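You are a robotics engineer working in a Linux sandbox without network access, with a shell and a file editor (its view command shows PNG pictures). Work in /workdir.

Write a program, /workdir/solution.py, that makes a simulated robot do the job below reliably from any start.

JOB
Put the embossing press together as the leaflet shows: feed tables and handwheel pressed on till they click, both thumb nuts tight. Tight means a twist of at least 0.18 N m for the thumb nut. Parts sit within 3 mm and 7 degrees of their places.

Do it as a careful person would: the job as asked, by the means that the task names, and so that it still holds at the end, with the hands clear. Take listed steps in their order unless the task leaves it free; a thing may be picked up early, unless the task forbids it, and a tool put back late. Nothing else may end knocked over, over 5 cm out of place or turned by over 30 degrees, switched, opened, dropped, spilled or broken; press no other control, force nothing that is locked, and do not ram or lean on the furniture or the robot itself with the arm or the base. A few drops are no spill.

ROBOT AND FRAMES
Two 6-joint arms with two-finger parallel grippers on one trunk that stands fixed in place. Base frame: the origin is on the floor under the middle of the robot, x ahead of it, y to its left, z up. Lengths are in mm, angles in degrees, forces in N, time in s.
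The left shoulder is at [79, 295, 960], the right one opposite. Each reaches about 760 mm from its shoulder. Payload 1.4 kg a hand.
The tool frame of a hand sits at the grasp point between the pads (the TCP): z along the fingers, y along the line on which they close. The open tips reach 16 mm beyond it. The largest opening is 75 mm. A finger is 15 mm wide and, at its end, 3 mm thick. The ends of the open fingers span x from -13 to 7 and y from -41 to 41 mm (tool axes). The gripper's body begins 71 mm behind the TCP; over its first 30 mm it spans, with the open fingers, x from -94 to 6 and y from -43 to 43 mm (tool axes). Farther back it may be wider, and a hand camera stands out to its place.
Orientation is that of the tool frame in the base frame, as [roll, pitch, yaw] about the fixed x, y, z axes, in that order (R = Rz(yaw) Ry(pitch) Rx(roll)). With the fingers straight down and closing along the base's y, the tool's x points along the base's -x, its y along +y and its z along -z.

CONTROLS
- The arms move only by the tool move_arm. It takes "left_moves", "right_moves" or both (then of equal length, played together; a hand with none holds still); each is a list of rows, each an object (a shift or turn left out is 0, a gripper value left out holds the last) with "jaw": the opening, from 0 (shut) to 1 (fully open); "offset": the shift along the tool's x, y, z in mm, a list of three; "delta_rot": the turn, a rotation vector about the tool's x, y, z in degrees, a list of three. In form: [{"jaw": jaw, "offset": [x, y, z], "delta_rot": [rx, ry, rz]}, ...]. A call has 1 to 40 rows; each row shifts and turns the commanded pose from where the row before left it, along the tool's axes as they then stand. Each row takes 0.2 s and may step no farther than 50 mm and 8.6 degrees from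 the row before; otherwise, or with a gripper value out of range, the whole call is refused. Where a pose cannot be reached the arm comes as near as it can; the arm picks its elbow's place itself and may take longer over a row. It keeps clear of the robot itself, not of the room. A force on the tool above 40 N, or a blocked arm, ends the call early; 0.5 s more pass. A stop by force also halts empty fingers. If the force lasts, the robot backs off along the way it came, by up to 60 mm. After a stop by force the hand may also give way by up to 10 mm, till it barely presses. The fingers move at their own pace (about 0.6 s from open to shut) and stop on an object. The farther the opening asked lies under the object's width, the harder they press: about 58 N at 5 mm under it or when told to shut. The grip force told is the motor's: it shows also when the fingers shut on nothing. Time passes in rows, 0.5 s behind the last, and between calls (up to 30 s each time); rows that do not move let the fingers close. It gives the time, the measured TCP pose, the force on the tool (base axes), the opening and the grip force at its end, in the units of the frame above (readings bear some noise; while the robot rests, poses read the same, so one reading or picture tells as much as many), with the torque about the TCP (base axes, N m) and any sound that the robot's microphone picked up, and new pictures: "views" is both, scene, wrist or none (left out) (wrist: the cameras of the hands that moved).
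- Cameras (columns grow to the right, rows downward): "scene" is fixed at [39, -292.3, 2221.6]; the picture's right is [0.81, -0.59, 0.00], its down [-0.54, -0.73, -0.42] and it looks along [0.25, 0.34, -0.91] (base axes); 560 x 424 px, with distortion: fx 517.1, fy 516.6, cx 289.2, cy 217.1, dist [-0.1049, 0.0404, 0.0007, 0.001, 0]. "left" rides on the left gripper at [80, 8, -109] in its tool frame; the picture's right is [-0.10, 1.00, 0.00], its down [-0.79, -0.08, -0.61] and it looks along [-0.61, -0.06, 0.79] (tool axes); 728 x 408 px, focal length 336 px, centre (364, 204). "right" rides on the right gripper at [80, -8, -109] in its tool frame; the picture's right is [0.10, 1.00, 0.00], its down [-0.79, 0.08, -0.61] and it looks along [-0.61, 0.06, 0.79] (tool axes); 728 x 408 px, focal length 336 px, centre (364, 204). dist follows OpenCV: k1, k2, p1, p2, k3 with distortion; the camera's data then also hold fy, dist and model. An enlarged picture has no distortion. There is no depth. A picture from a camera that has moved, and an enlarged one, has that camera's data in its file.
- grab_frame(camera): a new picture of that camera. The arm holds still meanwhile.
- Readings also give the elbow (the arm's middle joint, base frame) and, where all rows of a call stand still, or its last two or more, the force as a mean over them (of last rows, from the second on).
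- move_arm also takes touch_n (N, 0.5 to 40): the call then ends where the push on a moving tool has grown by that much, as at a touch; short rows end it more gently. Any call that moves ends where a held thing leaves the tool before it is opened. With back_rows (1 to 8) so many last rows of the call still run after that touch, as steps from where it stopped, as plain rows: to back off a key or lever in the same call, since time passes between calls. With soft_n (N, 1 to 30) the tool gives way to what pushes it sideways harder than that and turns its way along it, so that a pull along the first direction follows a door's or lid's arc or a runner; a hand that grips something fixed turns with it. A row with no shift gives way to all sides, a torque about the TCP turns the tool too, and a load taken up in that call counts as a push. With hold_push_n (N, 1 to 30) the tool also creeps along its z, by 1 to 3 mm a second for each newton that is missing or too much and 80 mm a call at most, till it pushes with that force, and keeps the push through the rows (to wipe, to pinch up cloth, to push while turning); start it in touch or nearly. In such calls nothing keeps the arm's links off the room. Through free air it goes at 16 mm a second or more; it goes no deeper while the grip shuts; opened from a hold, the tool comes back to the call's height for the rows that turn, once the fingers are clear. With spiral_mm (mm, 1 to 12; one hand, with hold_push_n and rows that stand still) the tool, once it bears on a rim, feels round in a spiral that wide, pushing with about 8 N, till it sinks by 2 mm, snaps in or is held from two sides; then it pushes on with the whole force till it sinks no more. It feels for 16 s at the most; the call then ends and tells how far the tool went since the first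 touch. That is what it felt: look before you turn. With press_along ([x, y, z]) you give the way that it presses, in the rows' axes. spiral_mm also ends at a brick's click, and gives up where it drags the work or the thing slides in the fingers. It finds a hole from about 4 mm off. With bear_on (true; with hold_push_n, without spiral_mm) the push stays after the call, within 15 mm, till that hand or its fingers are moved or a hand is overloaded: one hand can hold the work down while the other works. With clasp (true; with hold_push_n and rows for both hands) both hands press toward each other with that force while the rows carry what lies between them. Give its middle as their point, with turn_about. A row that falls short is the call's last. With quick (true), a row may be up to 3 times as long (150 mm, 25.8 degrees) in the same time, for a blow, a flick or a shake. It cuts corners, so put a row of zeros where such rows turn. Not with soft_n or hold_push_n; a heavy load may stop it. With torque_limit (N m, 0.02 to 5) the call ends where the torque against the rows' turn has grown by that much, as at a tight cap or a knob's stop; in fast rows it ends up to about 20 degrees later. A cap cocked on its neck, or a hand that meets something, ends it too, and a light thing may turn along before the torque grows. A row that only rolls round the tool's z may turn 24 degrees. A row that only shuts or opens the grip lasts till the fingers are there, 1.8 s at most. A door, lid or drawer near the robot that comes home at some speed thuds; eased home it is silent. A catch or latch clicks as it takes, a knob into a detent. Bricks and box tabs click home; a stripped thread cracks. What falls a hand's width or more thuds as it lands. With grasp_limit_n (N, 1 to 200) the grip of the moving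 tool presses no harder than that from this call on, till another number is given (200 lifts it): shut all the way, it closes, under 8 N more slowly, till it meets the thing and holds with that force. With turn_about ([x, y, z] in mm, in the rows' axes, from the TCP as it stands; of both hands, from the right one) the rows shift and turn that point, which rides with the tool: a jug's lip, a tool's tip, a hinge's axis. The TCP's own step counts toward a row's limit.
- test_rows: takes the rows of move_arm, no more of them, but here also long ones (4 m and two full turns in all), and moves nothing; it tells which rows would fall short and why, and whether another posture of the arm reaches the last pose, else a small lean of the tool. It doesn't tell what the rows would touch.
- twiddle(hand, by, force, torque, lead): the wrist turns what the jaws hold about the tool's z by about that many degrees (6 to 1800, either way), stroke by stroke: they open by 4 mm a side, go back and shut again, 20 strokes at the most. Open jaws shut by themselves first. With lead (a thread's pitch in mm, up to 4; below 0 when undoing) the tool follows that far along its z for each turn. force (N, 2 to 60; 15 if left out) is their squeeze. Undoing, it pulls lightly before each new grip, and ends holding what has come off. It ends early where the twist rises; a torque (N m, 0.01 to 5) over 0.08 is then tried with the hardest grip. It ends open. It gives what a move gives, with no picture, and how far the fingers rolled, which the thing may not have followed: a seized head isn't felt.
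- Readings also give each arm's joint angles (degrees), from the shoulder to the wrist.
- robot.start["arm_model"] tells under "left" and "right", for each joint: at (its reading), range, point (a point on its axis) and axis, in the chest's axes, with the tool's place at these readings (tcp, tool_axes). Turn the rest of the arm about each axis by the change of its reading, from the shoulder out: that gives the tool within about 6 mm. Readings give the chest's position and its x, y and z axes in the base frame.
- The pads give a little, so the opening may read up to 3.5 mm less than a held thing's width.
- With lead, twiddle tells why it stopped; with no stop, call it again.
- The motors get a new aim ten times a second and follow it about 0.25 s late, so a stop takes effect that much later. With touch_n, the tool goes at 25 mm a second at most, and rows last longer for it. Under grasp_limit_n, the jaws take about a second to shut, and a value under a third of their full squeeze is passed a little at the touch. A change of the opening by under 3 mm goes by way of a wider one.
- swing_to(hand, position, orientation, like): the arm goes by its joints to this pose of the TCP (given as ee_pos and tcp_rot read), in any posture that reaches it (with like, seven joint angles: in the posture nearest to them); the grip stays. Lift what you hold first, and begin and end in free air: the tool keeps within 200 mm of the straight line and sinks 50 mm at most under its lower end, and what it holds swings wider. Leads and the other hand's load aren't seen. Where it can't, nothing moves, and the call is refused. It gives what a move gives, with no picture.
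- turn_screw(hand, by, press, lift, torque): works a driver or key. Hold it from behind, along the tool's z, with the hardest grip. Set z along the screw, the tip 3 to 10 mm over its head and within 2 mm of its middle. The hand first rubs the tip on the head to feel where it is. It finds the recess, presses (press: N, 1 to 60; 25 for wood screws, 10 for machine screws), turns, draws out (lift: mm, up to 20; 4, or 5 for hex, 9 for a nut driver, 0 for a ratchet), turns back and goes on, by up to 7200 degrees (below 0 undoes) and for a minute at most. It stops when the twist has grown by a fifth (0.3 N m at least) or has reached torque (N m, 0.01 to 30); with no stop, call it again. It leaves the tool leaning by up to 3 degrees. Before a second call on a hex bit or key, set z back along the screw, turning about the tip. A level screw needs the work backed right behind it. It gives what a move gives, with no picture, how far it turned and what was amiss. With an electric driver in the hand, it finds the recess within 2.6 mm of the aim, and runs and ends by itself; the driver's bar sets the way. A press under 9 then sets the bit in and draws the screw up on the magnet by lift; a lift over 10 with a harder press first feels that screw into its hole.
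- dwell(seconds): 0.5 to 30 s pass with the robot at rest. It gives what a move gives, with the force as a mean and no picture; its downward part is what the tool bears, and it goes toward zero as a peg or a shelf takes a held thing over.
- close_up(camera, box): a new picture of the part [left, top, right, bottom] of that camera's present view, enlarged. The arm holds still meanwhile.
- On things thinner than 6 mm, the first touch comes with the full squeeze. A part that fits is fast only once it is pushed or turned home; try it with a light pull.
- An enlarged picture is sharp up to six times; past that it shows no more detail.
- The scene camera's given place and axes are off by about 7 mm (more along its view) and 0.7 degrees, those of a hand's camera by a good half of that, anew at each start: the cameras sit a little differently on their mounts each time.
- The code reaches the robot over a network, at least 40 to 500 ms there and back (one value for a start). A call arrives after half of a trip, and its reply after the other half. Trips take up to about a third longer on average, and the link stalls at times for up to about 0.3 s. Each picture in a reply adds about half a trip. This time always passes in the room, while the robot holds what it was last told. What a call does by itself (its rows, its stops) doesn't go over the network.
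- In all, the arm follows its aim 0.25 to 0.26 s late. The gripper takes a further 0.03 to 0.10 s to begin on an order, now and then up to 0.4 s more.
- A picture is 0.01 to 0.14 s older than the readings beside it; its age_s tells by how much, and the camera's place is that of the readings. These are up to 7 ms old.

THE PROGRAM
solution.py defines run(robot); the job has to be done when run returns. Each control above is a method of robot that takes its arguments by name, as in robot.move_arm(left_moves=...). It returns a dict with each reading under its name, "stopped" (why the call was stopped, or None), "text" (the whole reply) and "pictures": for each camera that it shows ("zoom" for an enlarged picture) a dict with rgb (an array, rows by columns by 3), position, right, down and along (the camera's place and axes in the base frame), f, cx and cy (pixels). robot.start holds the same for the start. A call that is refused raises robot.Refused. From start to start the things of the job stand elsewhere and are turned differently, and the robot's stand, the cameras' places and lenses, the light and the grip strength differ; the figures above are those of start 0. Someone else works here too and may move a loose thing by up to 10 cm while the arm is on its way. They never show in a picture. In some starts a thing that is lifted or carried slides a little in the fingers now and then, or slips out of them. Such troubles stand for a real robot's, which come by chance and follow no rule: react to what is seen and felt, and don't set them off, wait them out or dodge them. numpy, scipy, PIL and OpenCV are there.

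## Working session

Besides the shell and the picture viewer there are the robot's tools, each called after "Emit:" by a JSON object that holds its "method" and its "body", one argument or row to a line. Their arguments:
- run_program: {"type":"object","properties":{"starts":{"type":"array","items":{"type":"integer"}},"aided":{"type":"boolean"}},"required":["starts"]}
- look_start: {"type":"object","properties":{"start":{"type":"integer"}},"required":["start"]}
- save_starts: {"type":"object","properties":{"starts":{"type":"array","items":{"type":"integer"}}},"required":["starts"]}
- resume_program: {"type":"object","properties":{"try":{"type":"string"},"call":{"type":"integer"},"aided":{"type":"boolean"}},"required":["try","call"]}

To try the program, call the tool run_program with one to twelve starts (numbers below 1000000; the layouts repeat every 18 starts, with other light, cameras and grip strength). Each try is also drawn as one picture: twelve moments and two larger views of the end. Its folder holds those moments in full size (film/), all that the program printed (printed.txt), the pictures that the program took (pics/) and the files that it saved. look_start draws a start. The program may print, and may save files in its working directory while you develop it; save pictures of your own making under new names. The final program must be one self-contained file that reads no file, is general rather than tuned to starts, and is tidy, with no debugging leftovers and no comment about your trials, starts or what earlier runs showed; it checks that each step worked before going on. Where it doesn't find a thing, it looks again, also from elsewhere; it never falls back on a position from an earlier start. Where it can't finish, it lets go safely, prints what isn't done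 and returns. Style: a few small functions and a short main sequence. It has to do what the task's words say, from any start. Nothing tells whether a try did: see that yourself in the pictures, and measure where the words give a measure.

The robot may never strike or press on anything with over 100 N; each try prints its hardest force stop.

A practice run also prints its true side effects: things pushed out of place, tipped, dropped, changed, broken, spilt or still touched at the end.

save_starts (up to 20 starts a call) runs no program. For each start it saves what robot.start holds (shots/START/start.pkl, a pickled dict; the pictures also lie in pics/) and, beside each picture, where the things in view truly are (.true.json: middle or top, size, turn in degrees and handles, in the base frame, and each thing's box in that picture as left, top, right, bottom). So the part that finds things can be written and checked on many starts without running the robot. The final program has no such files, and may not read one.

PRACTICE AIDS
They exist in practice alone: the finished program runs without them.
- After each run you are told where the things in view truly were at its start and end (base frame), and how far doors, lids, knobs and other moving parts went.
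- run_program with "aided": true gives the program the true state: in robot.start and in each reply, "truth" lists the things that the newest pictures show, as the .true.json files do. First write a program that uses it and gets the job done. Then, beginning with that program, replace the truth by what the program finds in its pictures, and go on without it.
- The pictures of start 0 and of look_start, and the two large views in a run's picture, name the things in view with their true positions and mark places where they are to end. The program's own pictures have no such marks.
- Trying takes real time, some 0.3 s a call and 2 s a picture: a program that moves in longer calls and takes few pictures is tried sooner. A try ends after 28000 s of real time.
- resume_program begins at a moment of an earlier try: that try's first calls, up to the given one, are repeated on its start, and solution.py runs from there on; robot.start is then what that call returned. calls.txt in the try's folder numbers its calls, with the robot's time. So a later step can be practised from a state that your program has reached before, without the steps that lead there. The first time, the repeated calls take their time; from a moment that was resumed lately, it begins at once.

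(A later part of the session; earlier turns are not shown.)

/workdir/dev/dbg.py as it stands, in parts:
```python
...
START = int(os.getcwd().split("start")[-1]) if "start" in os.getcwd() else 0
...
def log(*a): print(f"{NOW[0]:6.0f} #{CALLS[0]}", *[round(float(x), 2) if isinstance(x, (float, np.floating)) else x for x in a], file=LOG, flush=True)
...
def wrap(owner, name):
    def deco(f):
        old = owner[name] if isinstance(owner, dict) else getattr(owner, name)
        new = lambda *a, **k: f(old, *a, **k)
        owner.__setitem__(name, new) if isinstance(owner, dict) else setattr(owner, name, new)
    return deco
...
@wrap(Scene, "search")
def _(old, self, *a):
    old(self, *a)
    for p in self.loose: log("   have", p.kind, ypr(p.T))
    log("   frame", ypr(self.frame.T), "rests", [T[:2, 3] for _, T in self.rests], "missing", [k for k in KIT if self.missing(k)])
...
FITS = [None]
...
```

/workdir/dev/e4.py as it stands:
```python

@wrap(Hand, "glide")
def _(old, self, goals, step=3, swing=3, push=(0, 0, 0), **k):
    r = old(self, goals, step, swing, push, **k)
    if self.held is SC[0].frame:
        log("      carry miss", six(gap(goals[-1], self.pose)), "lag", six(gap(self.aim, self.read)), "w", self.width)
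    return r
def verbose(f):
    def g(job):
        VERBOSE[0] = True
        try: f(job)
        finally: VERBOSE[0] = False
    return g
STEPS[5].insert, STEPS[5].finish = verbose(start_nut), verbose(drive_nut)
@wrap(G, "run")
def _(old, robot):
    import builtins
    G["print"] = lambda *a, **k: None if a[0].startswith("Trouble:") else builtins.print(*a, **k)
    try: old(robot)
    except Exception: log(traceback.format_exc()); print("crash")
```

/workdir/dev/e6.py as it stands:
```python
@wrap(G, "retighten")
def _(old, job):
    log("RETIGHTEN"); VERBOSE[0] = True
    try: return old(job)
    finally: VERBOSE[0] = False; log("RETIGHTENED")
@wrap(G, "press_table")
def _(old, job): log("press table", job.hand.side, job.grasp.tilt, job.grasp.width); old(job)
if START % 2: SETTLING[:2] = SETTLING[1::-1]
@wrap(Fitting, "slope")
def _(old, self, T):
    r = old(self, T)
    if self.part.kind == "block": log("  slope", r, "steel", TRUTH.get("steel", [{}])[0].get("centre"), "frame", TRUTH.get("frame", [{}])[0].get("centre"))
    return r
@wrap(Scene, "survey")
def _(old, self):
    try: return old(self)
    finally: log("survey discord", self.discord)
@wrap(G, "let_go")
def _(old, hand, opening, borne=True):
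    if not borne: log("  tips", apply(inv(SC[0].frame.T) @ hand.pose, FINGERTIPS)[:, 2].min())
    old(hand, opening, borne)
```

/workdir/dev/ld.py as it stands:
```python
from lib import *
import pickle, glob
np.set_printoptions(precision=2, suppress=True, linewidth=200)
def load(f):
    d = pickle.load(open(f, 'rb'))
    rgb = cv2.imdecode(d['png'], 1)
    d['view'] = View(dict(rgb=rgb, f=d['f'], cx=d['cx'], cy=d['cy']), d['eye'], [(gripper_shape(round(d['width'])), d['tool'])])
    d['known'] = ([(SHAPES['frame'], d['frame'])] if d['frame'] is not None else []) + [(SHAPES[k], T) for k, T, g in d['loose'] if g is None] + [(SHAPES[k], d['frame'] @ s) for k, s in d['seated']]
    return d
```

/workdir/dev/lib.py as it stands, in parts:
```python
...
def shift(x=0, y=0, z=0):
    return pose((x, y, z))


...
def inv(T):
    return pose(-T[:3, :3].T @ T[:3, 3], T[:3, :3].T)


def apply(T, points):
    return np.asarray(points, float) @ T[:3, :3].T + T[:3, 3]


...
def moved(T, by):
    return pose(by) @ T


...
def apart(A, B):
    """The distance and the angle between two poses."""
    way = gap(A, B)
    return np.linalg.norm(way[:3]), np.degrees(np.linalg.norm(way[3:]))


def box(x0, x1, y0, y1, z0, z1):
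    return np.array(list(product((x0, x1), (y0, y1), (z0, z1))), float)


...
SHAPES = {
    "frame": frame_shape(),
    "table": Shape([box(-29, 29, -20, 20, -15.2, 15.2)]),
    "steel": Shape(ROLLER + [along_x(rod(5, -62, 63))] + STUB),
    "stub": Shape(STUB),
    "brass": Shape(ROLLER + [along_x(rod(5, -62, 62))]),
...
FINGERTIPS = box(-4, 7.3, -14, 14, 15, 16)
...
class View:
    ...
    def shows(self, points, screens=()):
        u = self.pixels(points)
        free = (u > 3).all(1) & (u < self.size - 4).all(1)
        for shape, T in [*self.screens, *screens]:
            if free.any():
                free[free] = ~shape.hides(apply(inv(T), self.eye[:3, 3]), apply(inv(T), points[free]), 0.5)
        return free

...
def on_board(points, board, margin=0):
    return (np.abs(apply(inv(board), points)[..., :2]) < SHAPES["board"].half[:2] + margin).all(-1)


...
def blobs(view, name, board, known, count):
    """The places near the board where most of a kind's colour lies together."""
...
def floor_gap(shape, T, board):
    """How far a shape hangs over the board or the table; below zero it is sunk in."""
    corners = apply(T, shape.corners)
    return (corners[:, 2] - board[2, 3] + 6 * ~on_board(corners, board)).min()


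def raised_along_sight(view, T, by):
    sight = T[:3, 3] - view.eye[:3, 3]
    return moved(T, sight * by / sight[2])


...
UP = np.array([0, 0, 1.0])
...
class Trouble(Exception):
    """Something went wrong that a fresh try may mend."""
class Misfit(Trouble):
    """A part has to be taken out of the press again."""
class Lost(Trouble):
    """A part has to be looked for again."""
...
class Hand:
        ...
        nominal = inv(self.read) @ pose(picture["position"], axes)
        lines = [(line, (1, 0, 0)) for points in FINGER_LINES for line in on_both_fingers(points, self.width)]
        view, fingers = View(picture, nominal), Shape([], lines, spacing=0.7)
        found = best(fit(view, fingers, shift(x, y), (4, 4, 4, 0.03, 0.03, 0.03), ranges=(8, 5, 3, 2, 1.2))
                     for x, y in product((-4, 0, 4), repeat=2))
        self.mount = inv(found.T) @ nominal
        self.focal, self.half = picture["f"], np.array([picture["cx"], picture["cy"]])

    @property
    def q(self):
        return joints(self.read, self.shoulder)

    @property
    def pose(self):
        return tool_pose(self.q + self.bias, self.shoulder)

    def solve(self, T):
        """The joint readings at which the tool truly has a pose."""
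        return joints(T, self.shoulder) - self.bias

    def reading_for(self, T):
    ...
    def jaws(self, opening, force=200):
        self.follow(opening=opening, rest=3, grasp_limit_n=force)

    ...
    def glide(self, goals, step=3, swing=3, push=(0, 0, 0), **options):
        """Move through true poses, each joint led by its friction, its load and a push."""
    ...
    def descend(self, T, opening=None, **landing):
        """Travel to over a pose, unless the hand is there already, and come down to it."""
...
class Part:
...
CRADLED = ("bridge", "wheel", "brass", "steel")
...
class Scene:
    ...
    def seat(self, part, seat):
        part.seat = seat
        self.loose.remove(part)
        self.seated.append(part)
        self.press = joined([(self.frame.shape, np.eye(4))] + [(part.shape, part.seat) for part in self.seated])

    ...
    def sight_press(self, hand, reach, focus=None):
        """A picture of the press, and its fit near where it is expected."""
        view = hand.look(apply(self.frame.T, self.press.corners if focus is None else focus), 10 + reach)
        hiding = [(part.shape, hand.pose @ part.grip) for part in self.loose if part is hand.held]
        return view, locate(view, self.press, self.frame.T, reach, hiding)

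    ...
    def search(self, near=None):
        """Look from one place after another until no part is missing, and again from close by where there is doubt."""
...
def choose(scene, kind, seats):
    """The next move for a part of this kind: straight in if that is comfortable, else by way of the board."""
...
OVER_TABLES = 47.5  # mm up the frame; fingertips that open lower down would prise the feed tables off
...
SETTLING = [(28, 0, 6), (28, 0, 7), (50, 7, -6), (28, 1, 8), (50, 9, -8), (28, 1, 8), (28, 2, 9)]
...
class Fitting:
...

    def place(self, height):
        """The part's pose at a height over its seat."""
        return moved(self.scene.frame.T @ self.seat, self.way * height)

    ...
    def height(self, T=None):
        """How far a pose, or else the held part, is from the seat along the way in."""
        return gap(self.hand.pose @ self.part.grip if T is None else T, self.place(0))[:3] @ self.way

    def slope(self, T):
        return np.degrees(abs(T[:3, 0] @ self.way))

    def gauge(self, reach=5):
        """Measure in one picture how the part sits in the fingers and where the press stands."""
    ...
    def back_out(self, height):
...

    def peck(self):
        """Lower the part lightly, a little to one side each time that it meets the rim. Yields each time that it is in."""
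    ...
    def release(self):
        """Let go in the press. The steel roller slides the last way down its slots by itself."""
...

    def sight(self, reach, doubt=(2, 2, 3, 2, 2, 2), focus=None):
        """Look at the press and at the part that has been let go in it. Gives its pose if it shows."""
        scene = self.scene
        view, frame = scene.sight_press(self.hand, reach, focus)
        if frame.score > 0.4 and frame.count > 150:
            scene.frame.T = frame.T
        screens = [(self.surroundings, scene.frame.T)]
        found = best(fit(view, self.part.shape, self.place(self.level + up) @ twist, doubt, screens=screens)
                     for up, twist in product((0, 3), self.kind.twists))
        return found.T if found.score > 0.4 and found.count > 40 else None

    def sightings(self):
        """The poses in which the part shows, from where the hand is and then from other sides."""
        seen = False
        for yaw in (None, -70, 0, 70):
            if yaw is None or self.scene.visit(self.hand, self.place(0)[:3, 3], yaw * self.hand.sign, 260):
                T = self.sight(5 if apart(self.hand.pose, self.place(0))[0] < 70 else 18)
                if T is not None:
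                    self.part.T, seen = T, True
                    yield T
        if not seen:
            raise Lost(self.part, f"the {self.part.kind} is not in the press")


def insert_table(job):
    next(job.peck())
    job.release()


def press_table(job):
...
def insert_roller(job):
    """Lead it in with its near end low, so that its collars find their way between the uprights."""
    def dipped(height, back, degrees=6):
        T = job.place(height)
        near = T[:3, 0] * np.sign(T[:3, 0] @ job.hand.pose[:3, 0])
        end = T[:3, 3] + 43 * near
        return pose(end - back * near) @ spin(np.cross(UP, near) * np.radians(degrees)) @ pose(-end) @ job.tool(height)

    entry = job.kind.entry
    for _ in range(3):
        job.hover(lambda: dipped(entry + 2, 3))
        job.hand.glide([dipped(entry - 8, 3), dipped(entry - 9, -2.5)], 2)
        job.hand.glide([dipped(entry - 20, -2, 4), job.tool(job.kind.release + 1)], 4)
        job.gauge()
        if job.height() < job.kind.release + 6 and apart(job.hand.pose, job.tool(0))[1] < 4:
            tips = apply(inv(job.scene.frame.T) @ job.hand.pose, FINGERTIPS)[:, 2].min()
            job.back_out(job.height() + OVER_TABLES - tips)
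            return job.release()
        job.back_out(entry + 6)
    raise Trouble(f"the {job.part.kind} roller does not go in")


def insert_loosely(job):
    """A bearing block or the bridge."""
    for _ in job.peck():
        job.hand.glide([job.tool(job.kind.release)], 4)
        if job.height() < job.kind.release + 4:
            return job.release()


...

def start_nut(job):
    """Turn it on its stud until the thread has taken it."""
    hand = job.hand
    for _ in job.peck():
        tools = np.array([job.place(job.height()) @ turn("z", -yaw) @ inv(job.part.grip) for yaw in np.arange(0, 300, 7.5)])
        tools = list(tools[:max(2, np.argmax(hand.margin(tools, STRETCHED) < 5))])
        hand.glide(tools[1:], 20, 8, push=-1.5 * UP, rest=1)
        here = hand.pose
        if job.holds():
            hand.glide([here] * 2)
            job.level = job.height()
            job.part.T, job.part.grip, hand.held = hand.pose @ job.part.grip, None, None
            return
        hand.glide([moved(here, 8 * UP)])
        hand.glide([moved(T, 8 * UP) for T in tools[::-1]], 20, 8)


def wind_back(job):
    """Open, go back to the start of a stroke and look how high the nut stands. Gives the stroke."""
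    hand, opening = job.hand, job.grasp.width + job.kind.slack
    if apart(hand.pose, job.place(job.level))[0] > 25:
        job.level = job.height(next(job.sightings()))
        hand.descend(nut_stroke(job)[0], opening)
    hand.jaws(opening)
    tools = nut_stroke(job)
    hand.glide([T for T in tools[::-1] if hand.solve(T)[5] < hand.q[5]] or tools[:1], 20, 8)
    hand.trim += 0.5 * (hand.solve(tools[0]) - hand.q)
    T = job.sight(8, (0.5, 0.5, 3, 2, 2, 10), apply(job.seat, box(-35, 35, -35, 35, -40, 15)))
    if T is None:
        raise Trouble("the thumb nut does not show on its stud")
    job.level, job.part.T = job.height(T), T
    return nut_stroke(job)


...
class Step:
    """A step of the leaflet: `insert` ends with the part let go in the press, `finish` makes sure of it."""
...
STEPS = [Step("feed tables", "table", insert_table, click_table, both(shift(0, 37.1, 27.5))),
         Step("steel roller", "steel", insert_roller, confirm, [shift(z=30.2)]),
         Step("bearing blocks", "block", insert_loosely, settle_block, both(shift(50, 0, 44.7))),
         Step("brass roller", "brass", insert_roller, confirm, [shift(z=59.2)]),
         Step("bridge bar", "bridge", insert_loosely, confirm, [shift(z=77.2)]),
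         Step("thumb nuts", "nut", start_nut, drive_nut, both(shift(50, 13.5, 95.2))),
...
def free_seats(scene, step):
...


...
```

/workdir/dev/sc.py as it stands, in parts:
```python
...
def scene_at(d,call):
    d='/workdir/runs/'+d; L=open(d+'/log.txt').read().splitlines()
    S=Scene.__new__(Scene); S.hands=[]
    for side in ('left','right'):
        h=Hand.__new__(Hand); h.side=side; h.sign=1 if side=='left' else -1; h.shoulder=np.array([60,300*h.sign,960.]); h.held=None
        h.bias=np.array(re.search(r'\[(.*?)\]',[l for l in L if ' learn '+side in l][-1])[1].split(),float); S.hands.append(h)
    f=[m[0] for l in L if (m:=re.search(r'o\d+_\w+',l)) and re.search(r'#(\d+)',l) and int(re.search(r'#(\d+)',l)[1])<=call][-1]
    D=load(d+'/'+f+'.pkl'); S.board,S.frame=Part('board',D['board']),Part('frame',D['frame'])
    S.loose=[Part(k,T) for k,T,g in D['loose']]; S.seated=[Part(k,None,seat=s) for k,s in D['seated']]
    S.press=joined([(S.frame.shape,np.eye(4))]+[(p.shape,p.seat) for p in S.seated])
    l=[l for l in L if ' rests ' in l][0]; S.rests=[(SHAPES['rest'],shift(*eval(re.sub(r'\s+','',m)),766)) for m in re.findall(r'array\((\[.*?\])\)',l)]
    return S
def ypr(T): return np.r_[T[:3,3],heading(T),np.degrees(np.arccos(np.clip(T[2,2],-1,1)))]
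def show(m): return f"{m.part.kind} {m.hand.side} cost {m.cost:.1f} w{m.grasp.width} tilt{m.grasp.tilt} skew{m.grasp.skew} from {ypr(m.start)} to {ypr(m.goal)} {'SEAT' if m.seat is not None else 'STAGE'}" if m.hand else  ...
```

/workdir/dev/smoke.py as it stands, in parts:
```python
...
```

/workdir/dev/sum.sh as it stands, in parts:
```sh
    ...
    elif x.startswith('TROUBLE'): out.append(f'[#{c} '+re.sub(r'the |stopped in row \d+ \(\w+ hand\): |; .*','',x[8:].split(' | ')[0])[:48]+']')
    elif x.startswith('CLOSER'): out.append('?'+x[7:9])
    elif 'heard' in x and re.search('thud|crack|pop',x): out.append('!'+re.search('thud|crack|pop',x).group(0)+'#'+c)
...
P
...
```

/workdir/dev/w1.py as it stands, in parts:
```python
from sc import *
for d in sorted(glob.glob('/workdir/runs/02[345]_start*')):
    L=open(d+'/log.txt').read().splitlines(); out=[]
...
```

```bash
cd /workdir/dev; cat > w2.py <<'E'
from ld import *
import re,sys
for d in sorted(glob.glob('/workdir/runs/02[345]_start*')):
    L=open(d+'/log.txt').read().splitlines()
    k=[i for i,l in enumerate(L) if ' rests ' in l][0]; s=max(i for i in range(k) if ' learn ' in L[i])
    views=[l.split()[4] for l in L[s:k] if ' look ' in l]
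    D=load(d+'/'+views[-1]+'.pkl')
    nxt=[re.search(r'o\d+_\w+',l)[0] for l in L[k:] if re.search(r'o\d+_\w+',l)][0]; E=load(d+'/'+nxt+'.pkl')
    things=[(SHAPES['frame'],E['frame'])]+[(SHAPES[kk],T) for kk,T,g in E['loose']]
    rests=[]
    for v in views:
        D=load(d+'/'+v+'.pkl'); V=D['view']
        rests+=[(SHAPES['rest'],shift(*p[:2],766)) for p in blobs(V,'rest',D['board'],things+rests,6) if on_board(p,D['board'])]
    old=[np.array(eval(re.sub(r'\s+','',m))) for m in re.findall(r'array\((\[.*?\])\)',L[k])]
    cr=[apply(inv(D['board']),T[:3,3])[:2].round().astype(int).tolist() for kk,T,g in E['loose'] if kk in CRADLED]
    print(d[-3:],len(views),'new',[apply(inv(D['board']),T[:3,3])[:2].round().astype(int).tolist() for _,T in rests],'cradled',cr)
E
python3 w2.py; cat > w3.py <<'E'
from sc import *
import time
S=scene_at('025_start286',362); t=time.time(); print(show(choose(S,'bridge',STEPS[4].seats)),time.time()-t)
S=scene_at('025_start278',346)
S.loose=[p for p in S.loose if p.kind!='block']
seats=free_seats(S,STEPS[2])
for c in (564,618,846):
    n=[re.search(r'o\d+_r_block',l)[0] for l in open('/workdir/runs/025_start278/log.txt') if 'recognise block' in l and int(re.search(r'#(\d+)',l)[1])<=c][-1]
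    D=load('/workdir/runs/025_start278/'+n+'.pkl'); T=D['items'][0]; T=raised_along_sight(D['view'],T,-floor_gap(SHAPES['block'],T,S.board.T))
    b=Part('block',T); S.loose.append(b); print(ypr(T),T[2,:3]); t=time.time()
    try: print(show(choose(S,'block',seats)),time.time()-t)
    except Trouble as e: print(e,time.time()-t)
    S.loose.remove(b)
E
python3 w3.py
```

```text
226 7 new [] cradled [[55, 185], [-9, 185], [80, -201], [-5, -249]]
227 5 new [[68, -196]] cradled [[69, 193], [4, 193], [-47, -374], [-4, -245]]
228 15 new [[41, -197], [-25, 173]] cradled [[67, 190], [2, 191], [-12, -247], [73, -198]]
229 7 new [] cradled [[67, 189], [1, 190], [75, -197], [-2, -245]]
230 9 new [[66, -202]] cradled [[71, 185], [5, 186], [-109, -286], [-4, -246]]
231 5 new [] cradled [[67, 189], [1, 190], [79, -195], [-4, -247]]
232 11 new [] cradled [[69, 194], [4, 193], [67, -196], [-4, -244]]
233 14 new [[68, -200]] cradled [[71, 191], [6, 192], [-8, -251]]
234 8 new [] cradled [[66, 191], [2, 192], [71, -196], [-12, -247]]
236 12 new [[67, -196]] cradled [[68, 192], [3, 193], [-4, -249], [41, -322]]
237 7 new [] cradled [[67, 190], [2, 190], [78, -197], [-4, -246]]
241 9 new [] cradled [[67, 192], [3, 193], [73, -194], [-2, -243]]
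252 11 new [[76, 148]] cradled [[34, 145], [70, -228], [-17, -276], [-8, 154]]
254 7 new [[71, -196]] cradled [[68, 192], [2, 193], [-4, -247], [46, -317]]
256 11 new [] cradled [[70, 190], [6, 190], [-9, -251], [74, -200]]
258 4 new [] cradled [[70, 189], [5, 190], [71, -197], [-10, -250]]
261 5 new [] cradled [[69, 189], [4, 190], [80, -197], [-3, -249]]
263 6 new [[71, -197]] cradled [[68, 192], [2, 193], [-45, -373], [-8, -249]]
264 9 new [[-24, 170]] cradled [[68, 190], [2, 190], [68, -198], [-12, -250]]
265 7 new [] cradled [[68, 190], [2, 191], [74, -197], [-4, -244]]
266 6 new [[74, -196]] cradled [[73, 187], [8, 188], [-108, -286], [-7, -248]]
267 5 new [] cradled [[70, 190], [4, 191], [78, -195], [-6, -246]]
268 8 new [] cradled [[70, 194], [3, 194], [71, -198], [-5, -244]]
269 4 new [[66, -200]] cradled [[68, 193], [5, 193], [18, -368], [-13, -250]]
270 9 new [] cradled [[59, -183], [58, 187], [-6, 188], [0, -252]]
273 8 new [] cradled [[66, 190], [2, 190], [78, -196], [-4, -249]]
274 13 new [] cradled [[71, 190], [5, 190], [-3, -249], [80, -196]]
275 7 new [] cradled [[69, 193], [5, 193], [64, -195], [-4, -241]]
277 4 new [] cradled [[68, 193], [2, 194], [71, -194], [-8, -244]]
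278 6 new [[70, -197]] cradled [[65, 194], [1, 194], [42, -336], [-1, -241]]
280 4 new [] cradled [[64, 192], [-2, 192], [75, -198], [-8, -249]]
281 6 new [[72, -196]] cradled [[66, 192], [0, 192], [-43, -374], [-4, -250]]
284 9 new [[73, -198]] cradled [[69, 186], [6, 187], [-107, -286], [-8, -248]]
285 8 new [] cradled [[66, 185], [2, 186], [69, -199], [-16, -247]]
286 6 new [] cradled [[70, 194], [5, 193], [72, -196], [-8, -249]]
287 6 new [[67, -201]] cradled [[70, 191], [6, 191], [18, -369], [-6, -244]]
bridge right cost 28.4 w43.8 tilt-50 skew-20 from [ 637.92 -121.73  778.22   92.26    5.1 ] to [ 477.08 -109.51  776.83  -11.98    0.  ] STAGE 1.47896146774292
[ 495.71 -196.51  777.11  132.88   91.07] [ 0.34  0.94 -0.02]
block right cost 26.9 w21 tilt-100 skew0 from [ 495.71 -196.51  777.11  -47.12   91.07] to [300.54 115.91 778.51 -47.12  91.07] STAGE 10.819817304611206
[ 501.69 -188.79  772.69  132.61   89.73] [0.33 0.95 0.  ]
no block can be reached 10.908806324005127
[ 495.55 -194.94  777.13  133.26   90.77] [ 0.34  0.94 -0.01]
block right cost 26.9 w21 tilt-100 skew0 from [ 495.55 -194.94  777.13  -46.74   90.77] to [300.54 115.91 778.45 -46.74  90.77] STAGE 10.936811447143555
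```

```bash
cd /workdir; cat > /tmp/ed2.py <<'E'
import sys; sys.path.insert(0,'/workdir/dev'); from ed import *
sub('''    def place(self, height):''','''    @property
    def outward(self):
        return self.scene.frame.T[:3, 0] * np.sign(self.seat[0, 3])

    def place(self, height):''')
sub('''    def slope(self, T):
        return np.degrees(abs(T[:3, 0] @ self.way))

''','')
sub('''    def sight(self, reach, doubt=(2, 2, 3, 2, 2, 2), focus=None):
        """Look at the press and at the part that has been let go in it. Gives its pose if it shows."""
        scene = self.scene
        view, frame = scene.sight_press(self.hand, reach, focus)
''','''    def sight(self, reach, doubt=(2, 2, 3, 2, 2, 2), closely=False):
        """Look at the press and at the part that has been let go in it. Gives its pose if it shows."""
        scene, focus = self.scene, self.seat[:3, 3] + box(-35, 35, -35, 35, -40, 15)
        view, frame = scene.sight_press(self.hand, reach, focus if closely else None)
''')
sub('''    T = job.sight(8, (0.5, 0.5, 3, 2, 2, 10), apply(job.seat, box(-35, 35, -35, 35, -40, 15)))''','''    T = job.sight(8, (0.5, 0.5, 3, 2, 2, 10), closely=True)''')
sub('''                T = self.sight(5 if apart(self.hand.pose, self.place(0))[0] < 70 else 18)
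''','''                T = self.sight(5 if self.at_hand else 18, closely=self.part.kind == "block")
''')
sub('''    def place(self, height):''','''    @property
    def at_hand(self):
        return apart(self.hand.pose, self.place(0))[0] < 70

    def place(self, height):''')
sub('''            raise Lost(self.part, f"the {self.part.kind} is not in the press")
''','''            raise Lost(self.part, f"the {self.part.kind} is not in the press")

    def verdicts(self):
        """For one sighting after another, whether the part sits level in its place."""
        for T in self.sightings():
            slope = np.degrees(abs(T[:3, 0] @ self.way))
            yield apart(T, self.place(0))[0] < 3.3 and slope < (1.5 if self.part.kind in ("steel", "brass") else 5)
''')
sub('''            job.back_out(job.height() + OVER_TABLES - tips)
            return job.release()''','''            if job.part.kind == "steel":
                job.hand.glide([job.tool(job.height() + max(0, OVER_TABLES - tips))] * 2, 4)
            return job.release()''')
cut('''def insert_loosely(job):''','''def start_nut(job):''','''def lower_in(job):
    for _ in job.peck():
        job.hand.glide([job.tool(job.kind.release)], 4)
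        if job.height() < job.kind.release + 4:
            return


def insert_block(job):
    """Let it go at the outer end of its play, clear of the steel roller's collar."""
    lower_in(job)
    job.hand.glide([moved(job.tool(job.kind.release), 1.5 * job.outward)] * 2, 1.5, push=job.outward)
    job.release()


def insert_bridge(job):
    lower_in(job)
    job.release()


def confirm(job):
    """See that a part that nothing holds sits in its place."""
    if not any(islice(job.verdicts(), 2)):
        raise Misfit(f"the {job.part.kind} does not sit right")


def nudge_block(job, opening, lower, reach):
    hand = job.hand
    if not job.at_hand:
        hand.descend(job.place(job.kind.release + 30) @ job.grasp.T, opening)
        job.sight(18)
    tool = job.place(job.kind.release) @ job.grasp.T
    low = moved(tool, -lower * UP)
    hand.jaws(opening)
    hand.descend(tool, tries=2, side=1)
    hand.glide([low, moved(low, reach * job.outward)], 1.5, rest=1)
    hand.glide([moved(tool, min(reach, 0) * job.outward + up * UP) for up in (0, 25)], 3)


def settle_block(job):
    """Until it shows level from two sides, nudge it off the steel roller's collar or draw the roller from under it."""
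    for nudging in SETTLING:
        level = job.verdicts()
        if next(level) and (next(level, True) or next(level, True)):
            return
        nudge_block(job, *nudging)
    raise Trouble("the bearing block stands cocked")


''')
sub('''Step("bearing blocks", "block", insert_loosely''','''Step("bearing blocks", "block", insert_block''')
sub('''Step("bridge bar", "bridge", insert_loosely''','''Step("bridge bar", "bridge", insert_bridge''')
E
python3 /tmp/ed2.py; grep -n "slope\|insert_loosely" src/*.py; grep -h "gauge steel\|tips\|sight steel" runs/025_start27[0345]/log.txt runs/025_start28[0147]/log.txt | cut -c1-200 | grep -B1 -A1 tips
```

```text
src/20_vision.py:45:        slope = np.linalg.norm(profile[:, 2:] - profile[:, :-2], axis=2)
src/20_vision.py:46:        a, b, c = slope[:, :-2], slope[:, 1:-1], slope[:, 2:]
src/80_fitting.py:152:            slope = np.degrees(abs(T[:3, 0] @ self.way))
src/80_fitting.py:153:            yield apart(T, self.place(0))[0] < 3.3 and slope < (1.5 if self.part.kind in ("steel", "brass") else 5)
   347 #262   gauge steel grip moved [ 0.1  0.  -0.1  0.   0.  -0. ] in seat axes [-1.4 -0.2 23.5  0.  -0.1  0.3] relerr[ 0.3 -1.9 -1.1] w 27.3
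   347 #262   tips 52.36
   351 #265   sight steel 0.91 185 in seat axes [-0.5  0.3 -0.4 -0.1 -0.4  0.2] relerr[ 0.2 -1.1 -2. ] o117_s_steel
--
   421 #234   gauge steel grip moved [ 0.3 -0.  -0.5  0.   0.   0.1] in seat axes [-1.4 -0.  25.7  0.1 -0.3 -0.3] relerr[-1.4 -0.5 -2.4] w 27.4
   422 #235   tips 47.75
   427 #238   sight steel 0.85 122 in seat axes [-0.1  0.3 -0.5 -0.   0.   0.2] relerr[-0.5 -1.8 -2.5] o076_s_steel
--
   452 #235   gauge steel grip moved [ 0.2  0.  -0.3 -0.   0.1 -0. ] in seat axes [-1.3  0.2 25.9 -0.1  0.   0.2] relerr[-1.1 -1.4 -2. ] w 27.4
   452 #235   tips 48.99
   457 #238   sight steel 0.82 175 in seat axes [-1.1 -0.4  0.5 -0.   0.2  0.2] relerr[-1.1 -1.8 -1.5] o088_s_steel
--
   400 #221   gauge steel grip moved [ 0.1 -0.  -0.2  0.   0.1  0. ] in seat axes [ 1.2  0.4 23.1  0.1 -0.2  0.1] relerr[-0.9 -0.1 -1.9] w 27.2
   402 #222   tips 47.94
   406 #225   sight steel 0.86 151 in seat axes [ 0.7  0.2 -0.4 -0.   0.3 -0.1] relerr[-0.7  0.4 -2.5] o077_s_steel
--
   280 #171   gauge steel grip moved [-0.  -0.1 -0.1  0.  -0.1  0.1] in seat axes [ 1.2 -0.1 24.3 -0.3 -0.1 -0. ] relerr[-0.5 -0.5 -1.6] w 27.3
   281 #172   tips 47.63
   285 #175   sight steel 0.88 143 in seat axes [ 0.7 -0.4 -0.3  0.1  0.1  0.2] relerr[-0.5 -0.1 -2.2] o055_s_steel
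--
   411 #267   gauge steel grip moved [ 0.1 -0.  -0.1 -0.   0.1  0. ] in seat axes [-1.1 -0.  23.6 -0.2  0.4  0.3] relerr[-0.8 -0.6 -1.2] w 27.2
   411 #267   tips 47.89
   416 #270   sight steel 0.82 175 in seat axes [-0.5  0.4 -0.6 -0.1 -0.4  0.1] relerr[-0.1 -0.2 -2.5] o103_s_steel
--
   524 #317   gauge steel grip moved [ 0.2 -0.1 -0.1  0.   0.2  0. ] in seat axes [-1.3 -0.2 24.2  0.1 -0.   0.2] relerr[-0.5 -0.5 -1.6] w 27.6
   524 #317   tips 48.64
   529 #320   sight steel 0.83 209 in seat axes [-1.3  0.4  0.5 -0.   0.1  0.1] relerr[-0.7 -1.  -1.3] o133_s_steel
--
   354 #240   gauge steel grip moved [ 0.2 -0.  -0.3  0.   0.1  0.1] in seat axes [-1.7  0.1 23.6  0.2  0.1 -0.5] relerr[-2.5 -0.2 -1.5] w 27.3
   356 #241   tips 46.76
   359 #244   sight steel 0.77 186 in seat axes [-1.5 -0.   0.8  0.   0.3  0.2] relerr[-2.3 -0.1 -1.4] o098_s_steel
```

```bash
cd /workdir; cat > /tmp/ed3.py <<'E'
import sys; sys.path.insert(0,'/workdir/dev'); from ed import *
sub('''            tips = apply(inv(job.scene.frame.T) @ job.hand.pose, FINGERTIPS)[:, 2].min()
            if job.part.kind == "steel":
''','''            if job.part.kind == "steel":
                tips = apply(inv(job.scene.frame.T) @ job.hand.pose, FINGERTIPS)[:, 2].min()
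''')
E
python3 /tmp/ed3.py
python3 - <<'E'
s=open('/workdir/dev/dbg.py').read()
s=s.replace('''def _(old, self, *a):
    r = old(self, *a); F = self.scene.frame.T; f = FITS[0]''','''def _(old, self, *a, **k):
    r = old(self, *a, **k); F = self.scene.frame.T; f = FITS[0]''')
open('/workdir/dev/dbg.py','w').write(s)
s=open('/workdir/dev/e6.py').read()
i=s.index('if START % 2'); j=s.index('@wrap(Scene, "survey")')
s=s[:i]+'''if START % 4 == 0: STEPS[2].insert = insert_bridge
@wrap(G, "nudge_block")
def _(old, job, *a): log("NUDGE", a, job.at_hand); old(job, *a)
'''+s[j:]
open('/workdir/dev/e6.py','w').write(s)
s=open('/workdir/dev/sum.sh').read()
s=s.replace("    elif x.startswith('CLOSER')","    elif x.startswith('NUDGE'): out.append('n')\n    elif x.startswith('CLOSER')")
open('/workdir/dev/sum.sh','w').write(s)
E
bash dev/x.sh dev/e4.py dev/e6.py; python3 dev/smoke.py; cd dev; (timeout 500 python3 dry.py 3 0 | tail -5) & (timeout 500 python3 dry.py 8 0.01 1 | tail -30); wait
```

```text
smoke ok
fra> tab tab   (slip) ['approach', 'travel', 'follow']
Trouble: the left arm: the part has slipped out.
tab ste blo blo> blo bra bri nut nut Trouble: the right arm: force.
whe The press is put together.
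434 [True, True]
nut> fra> tab tab fra> ste blo blo> blo bra bri nut nut whe The press is put together.
455 [True, True]
```

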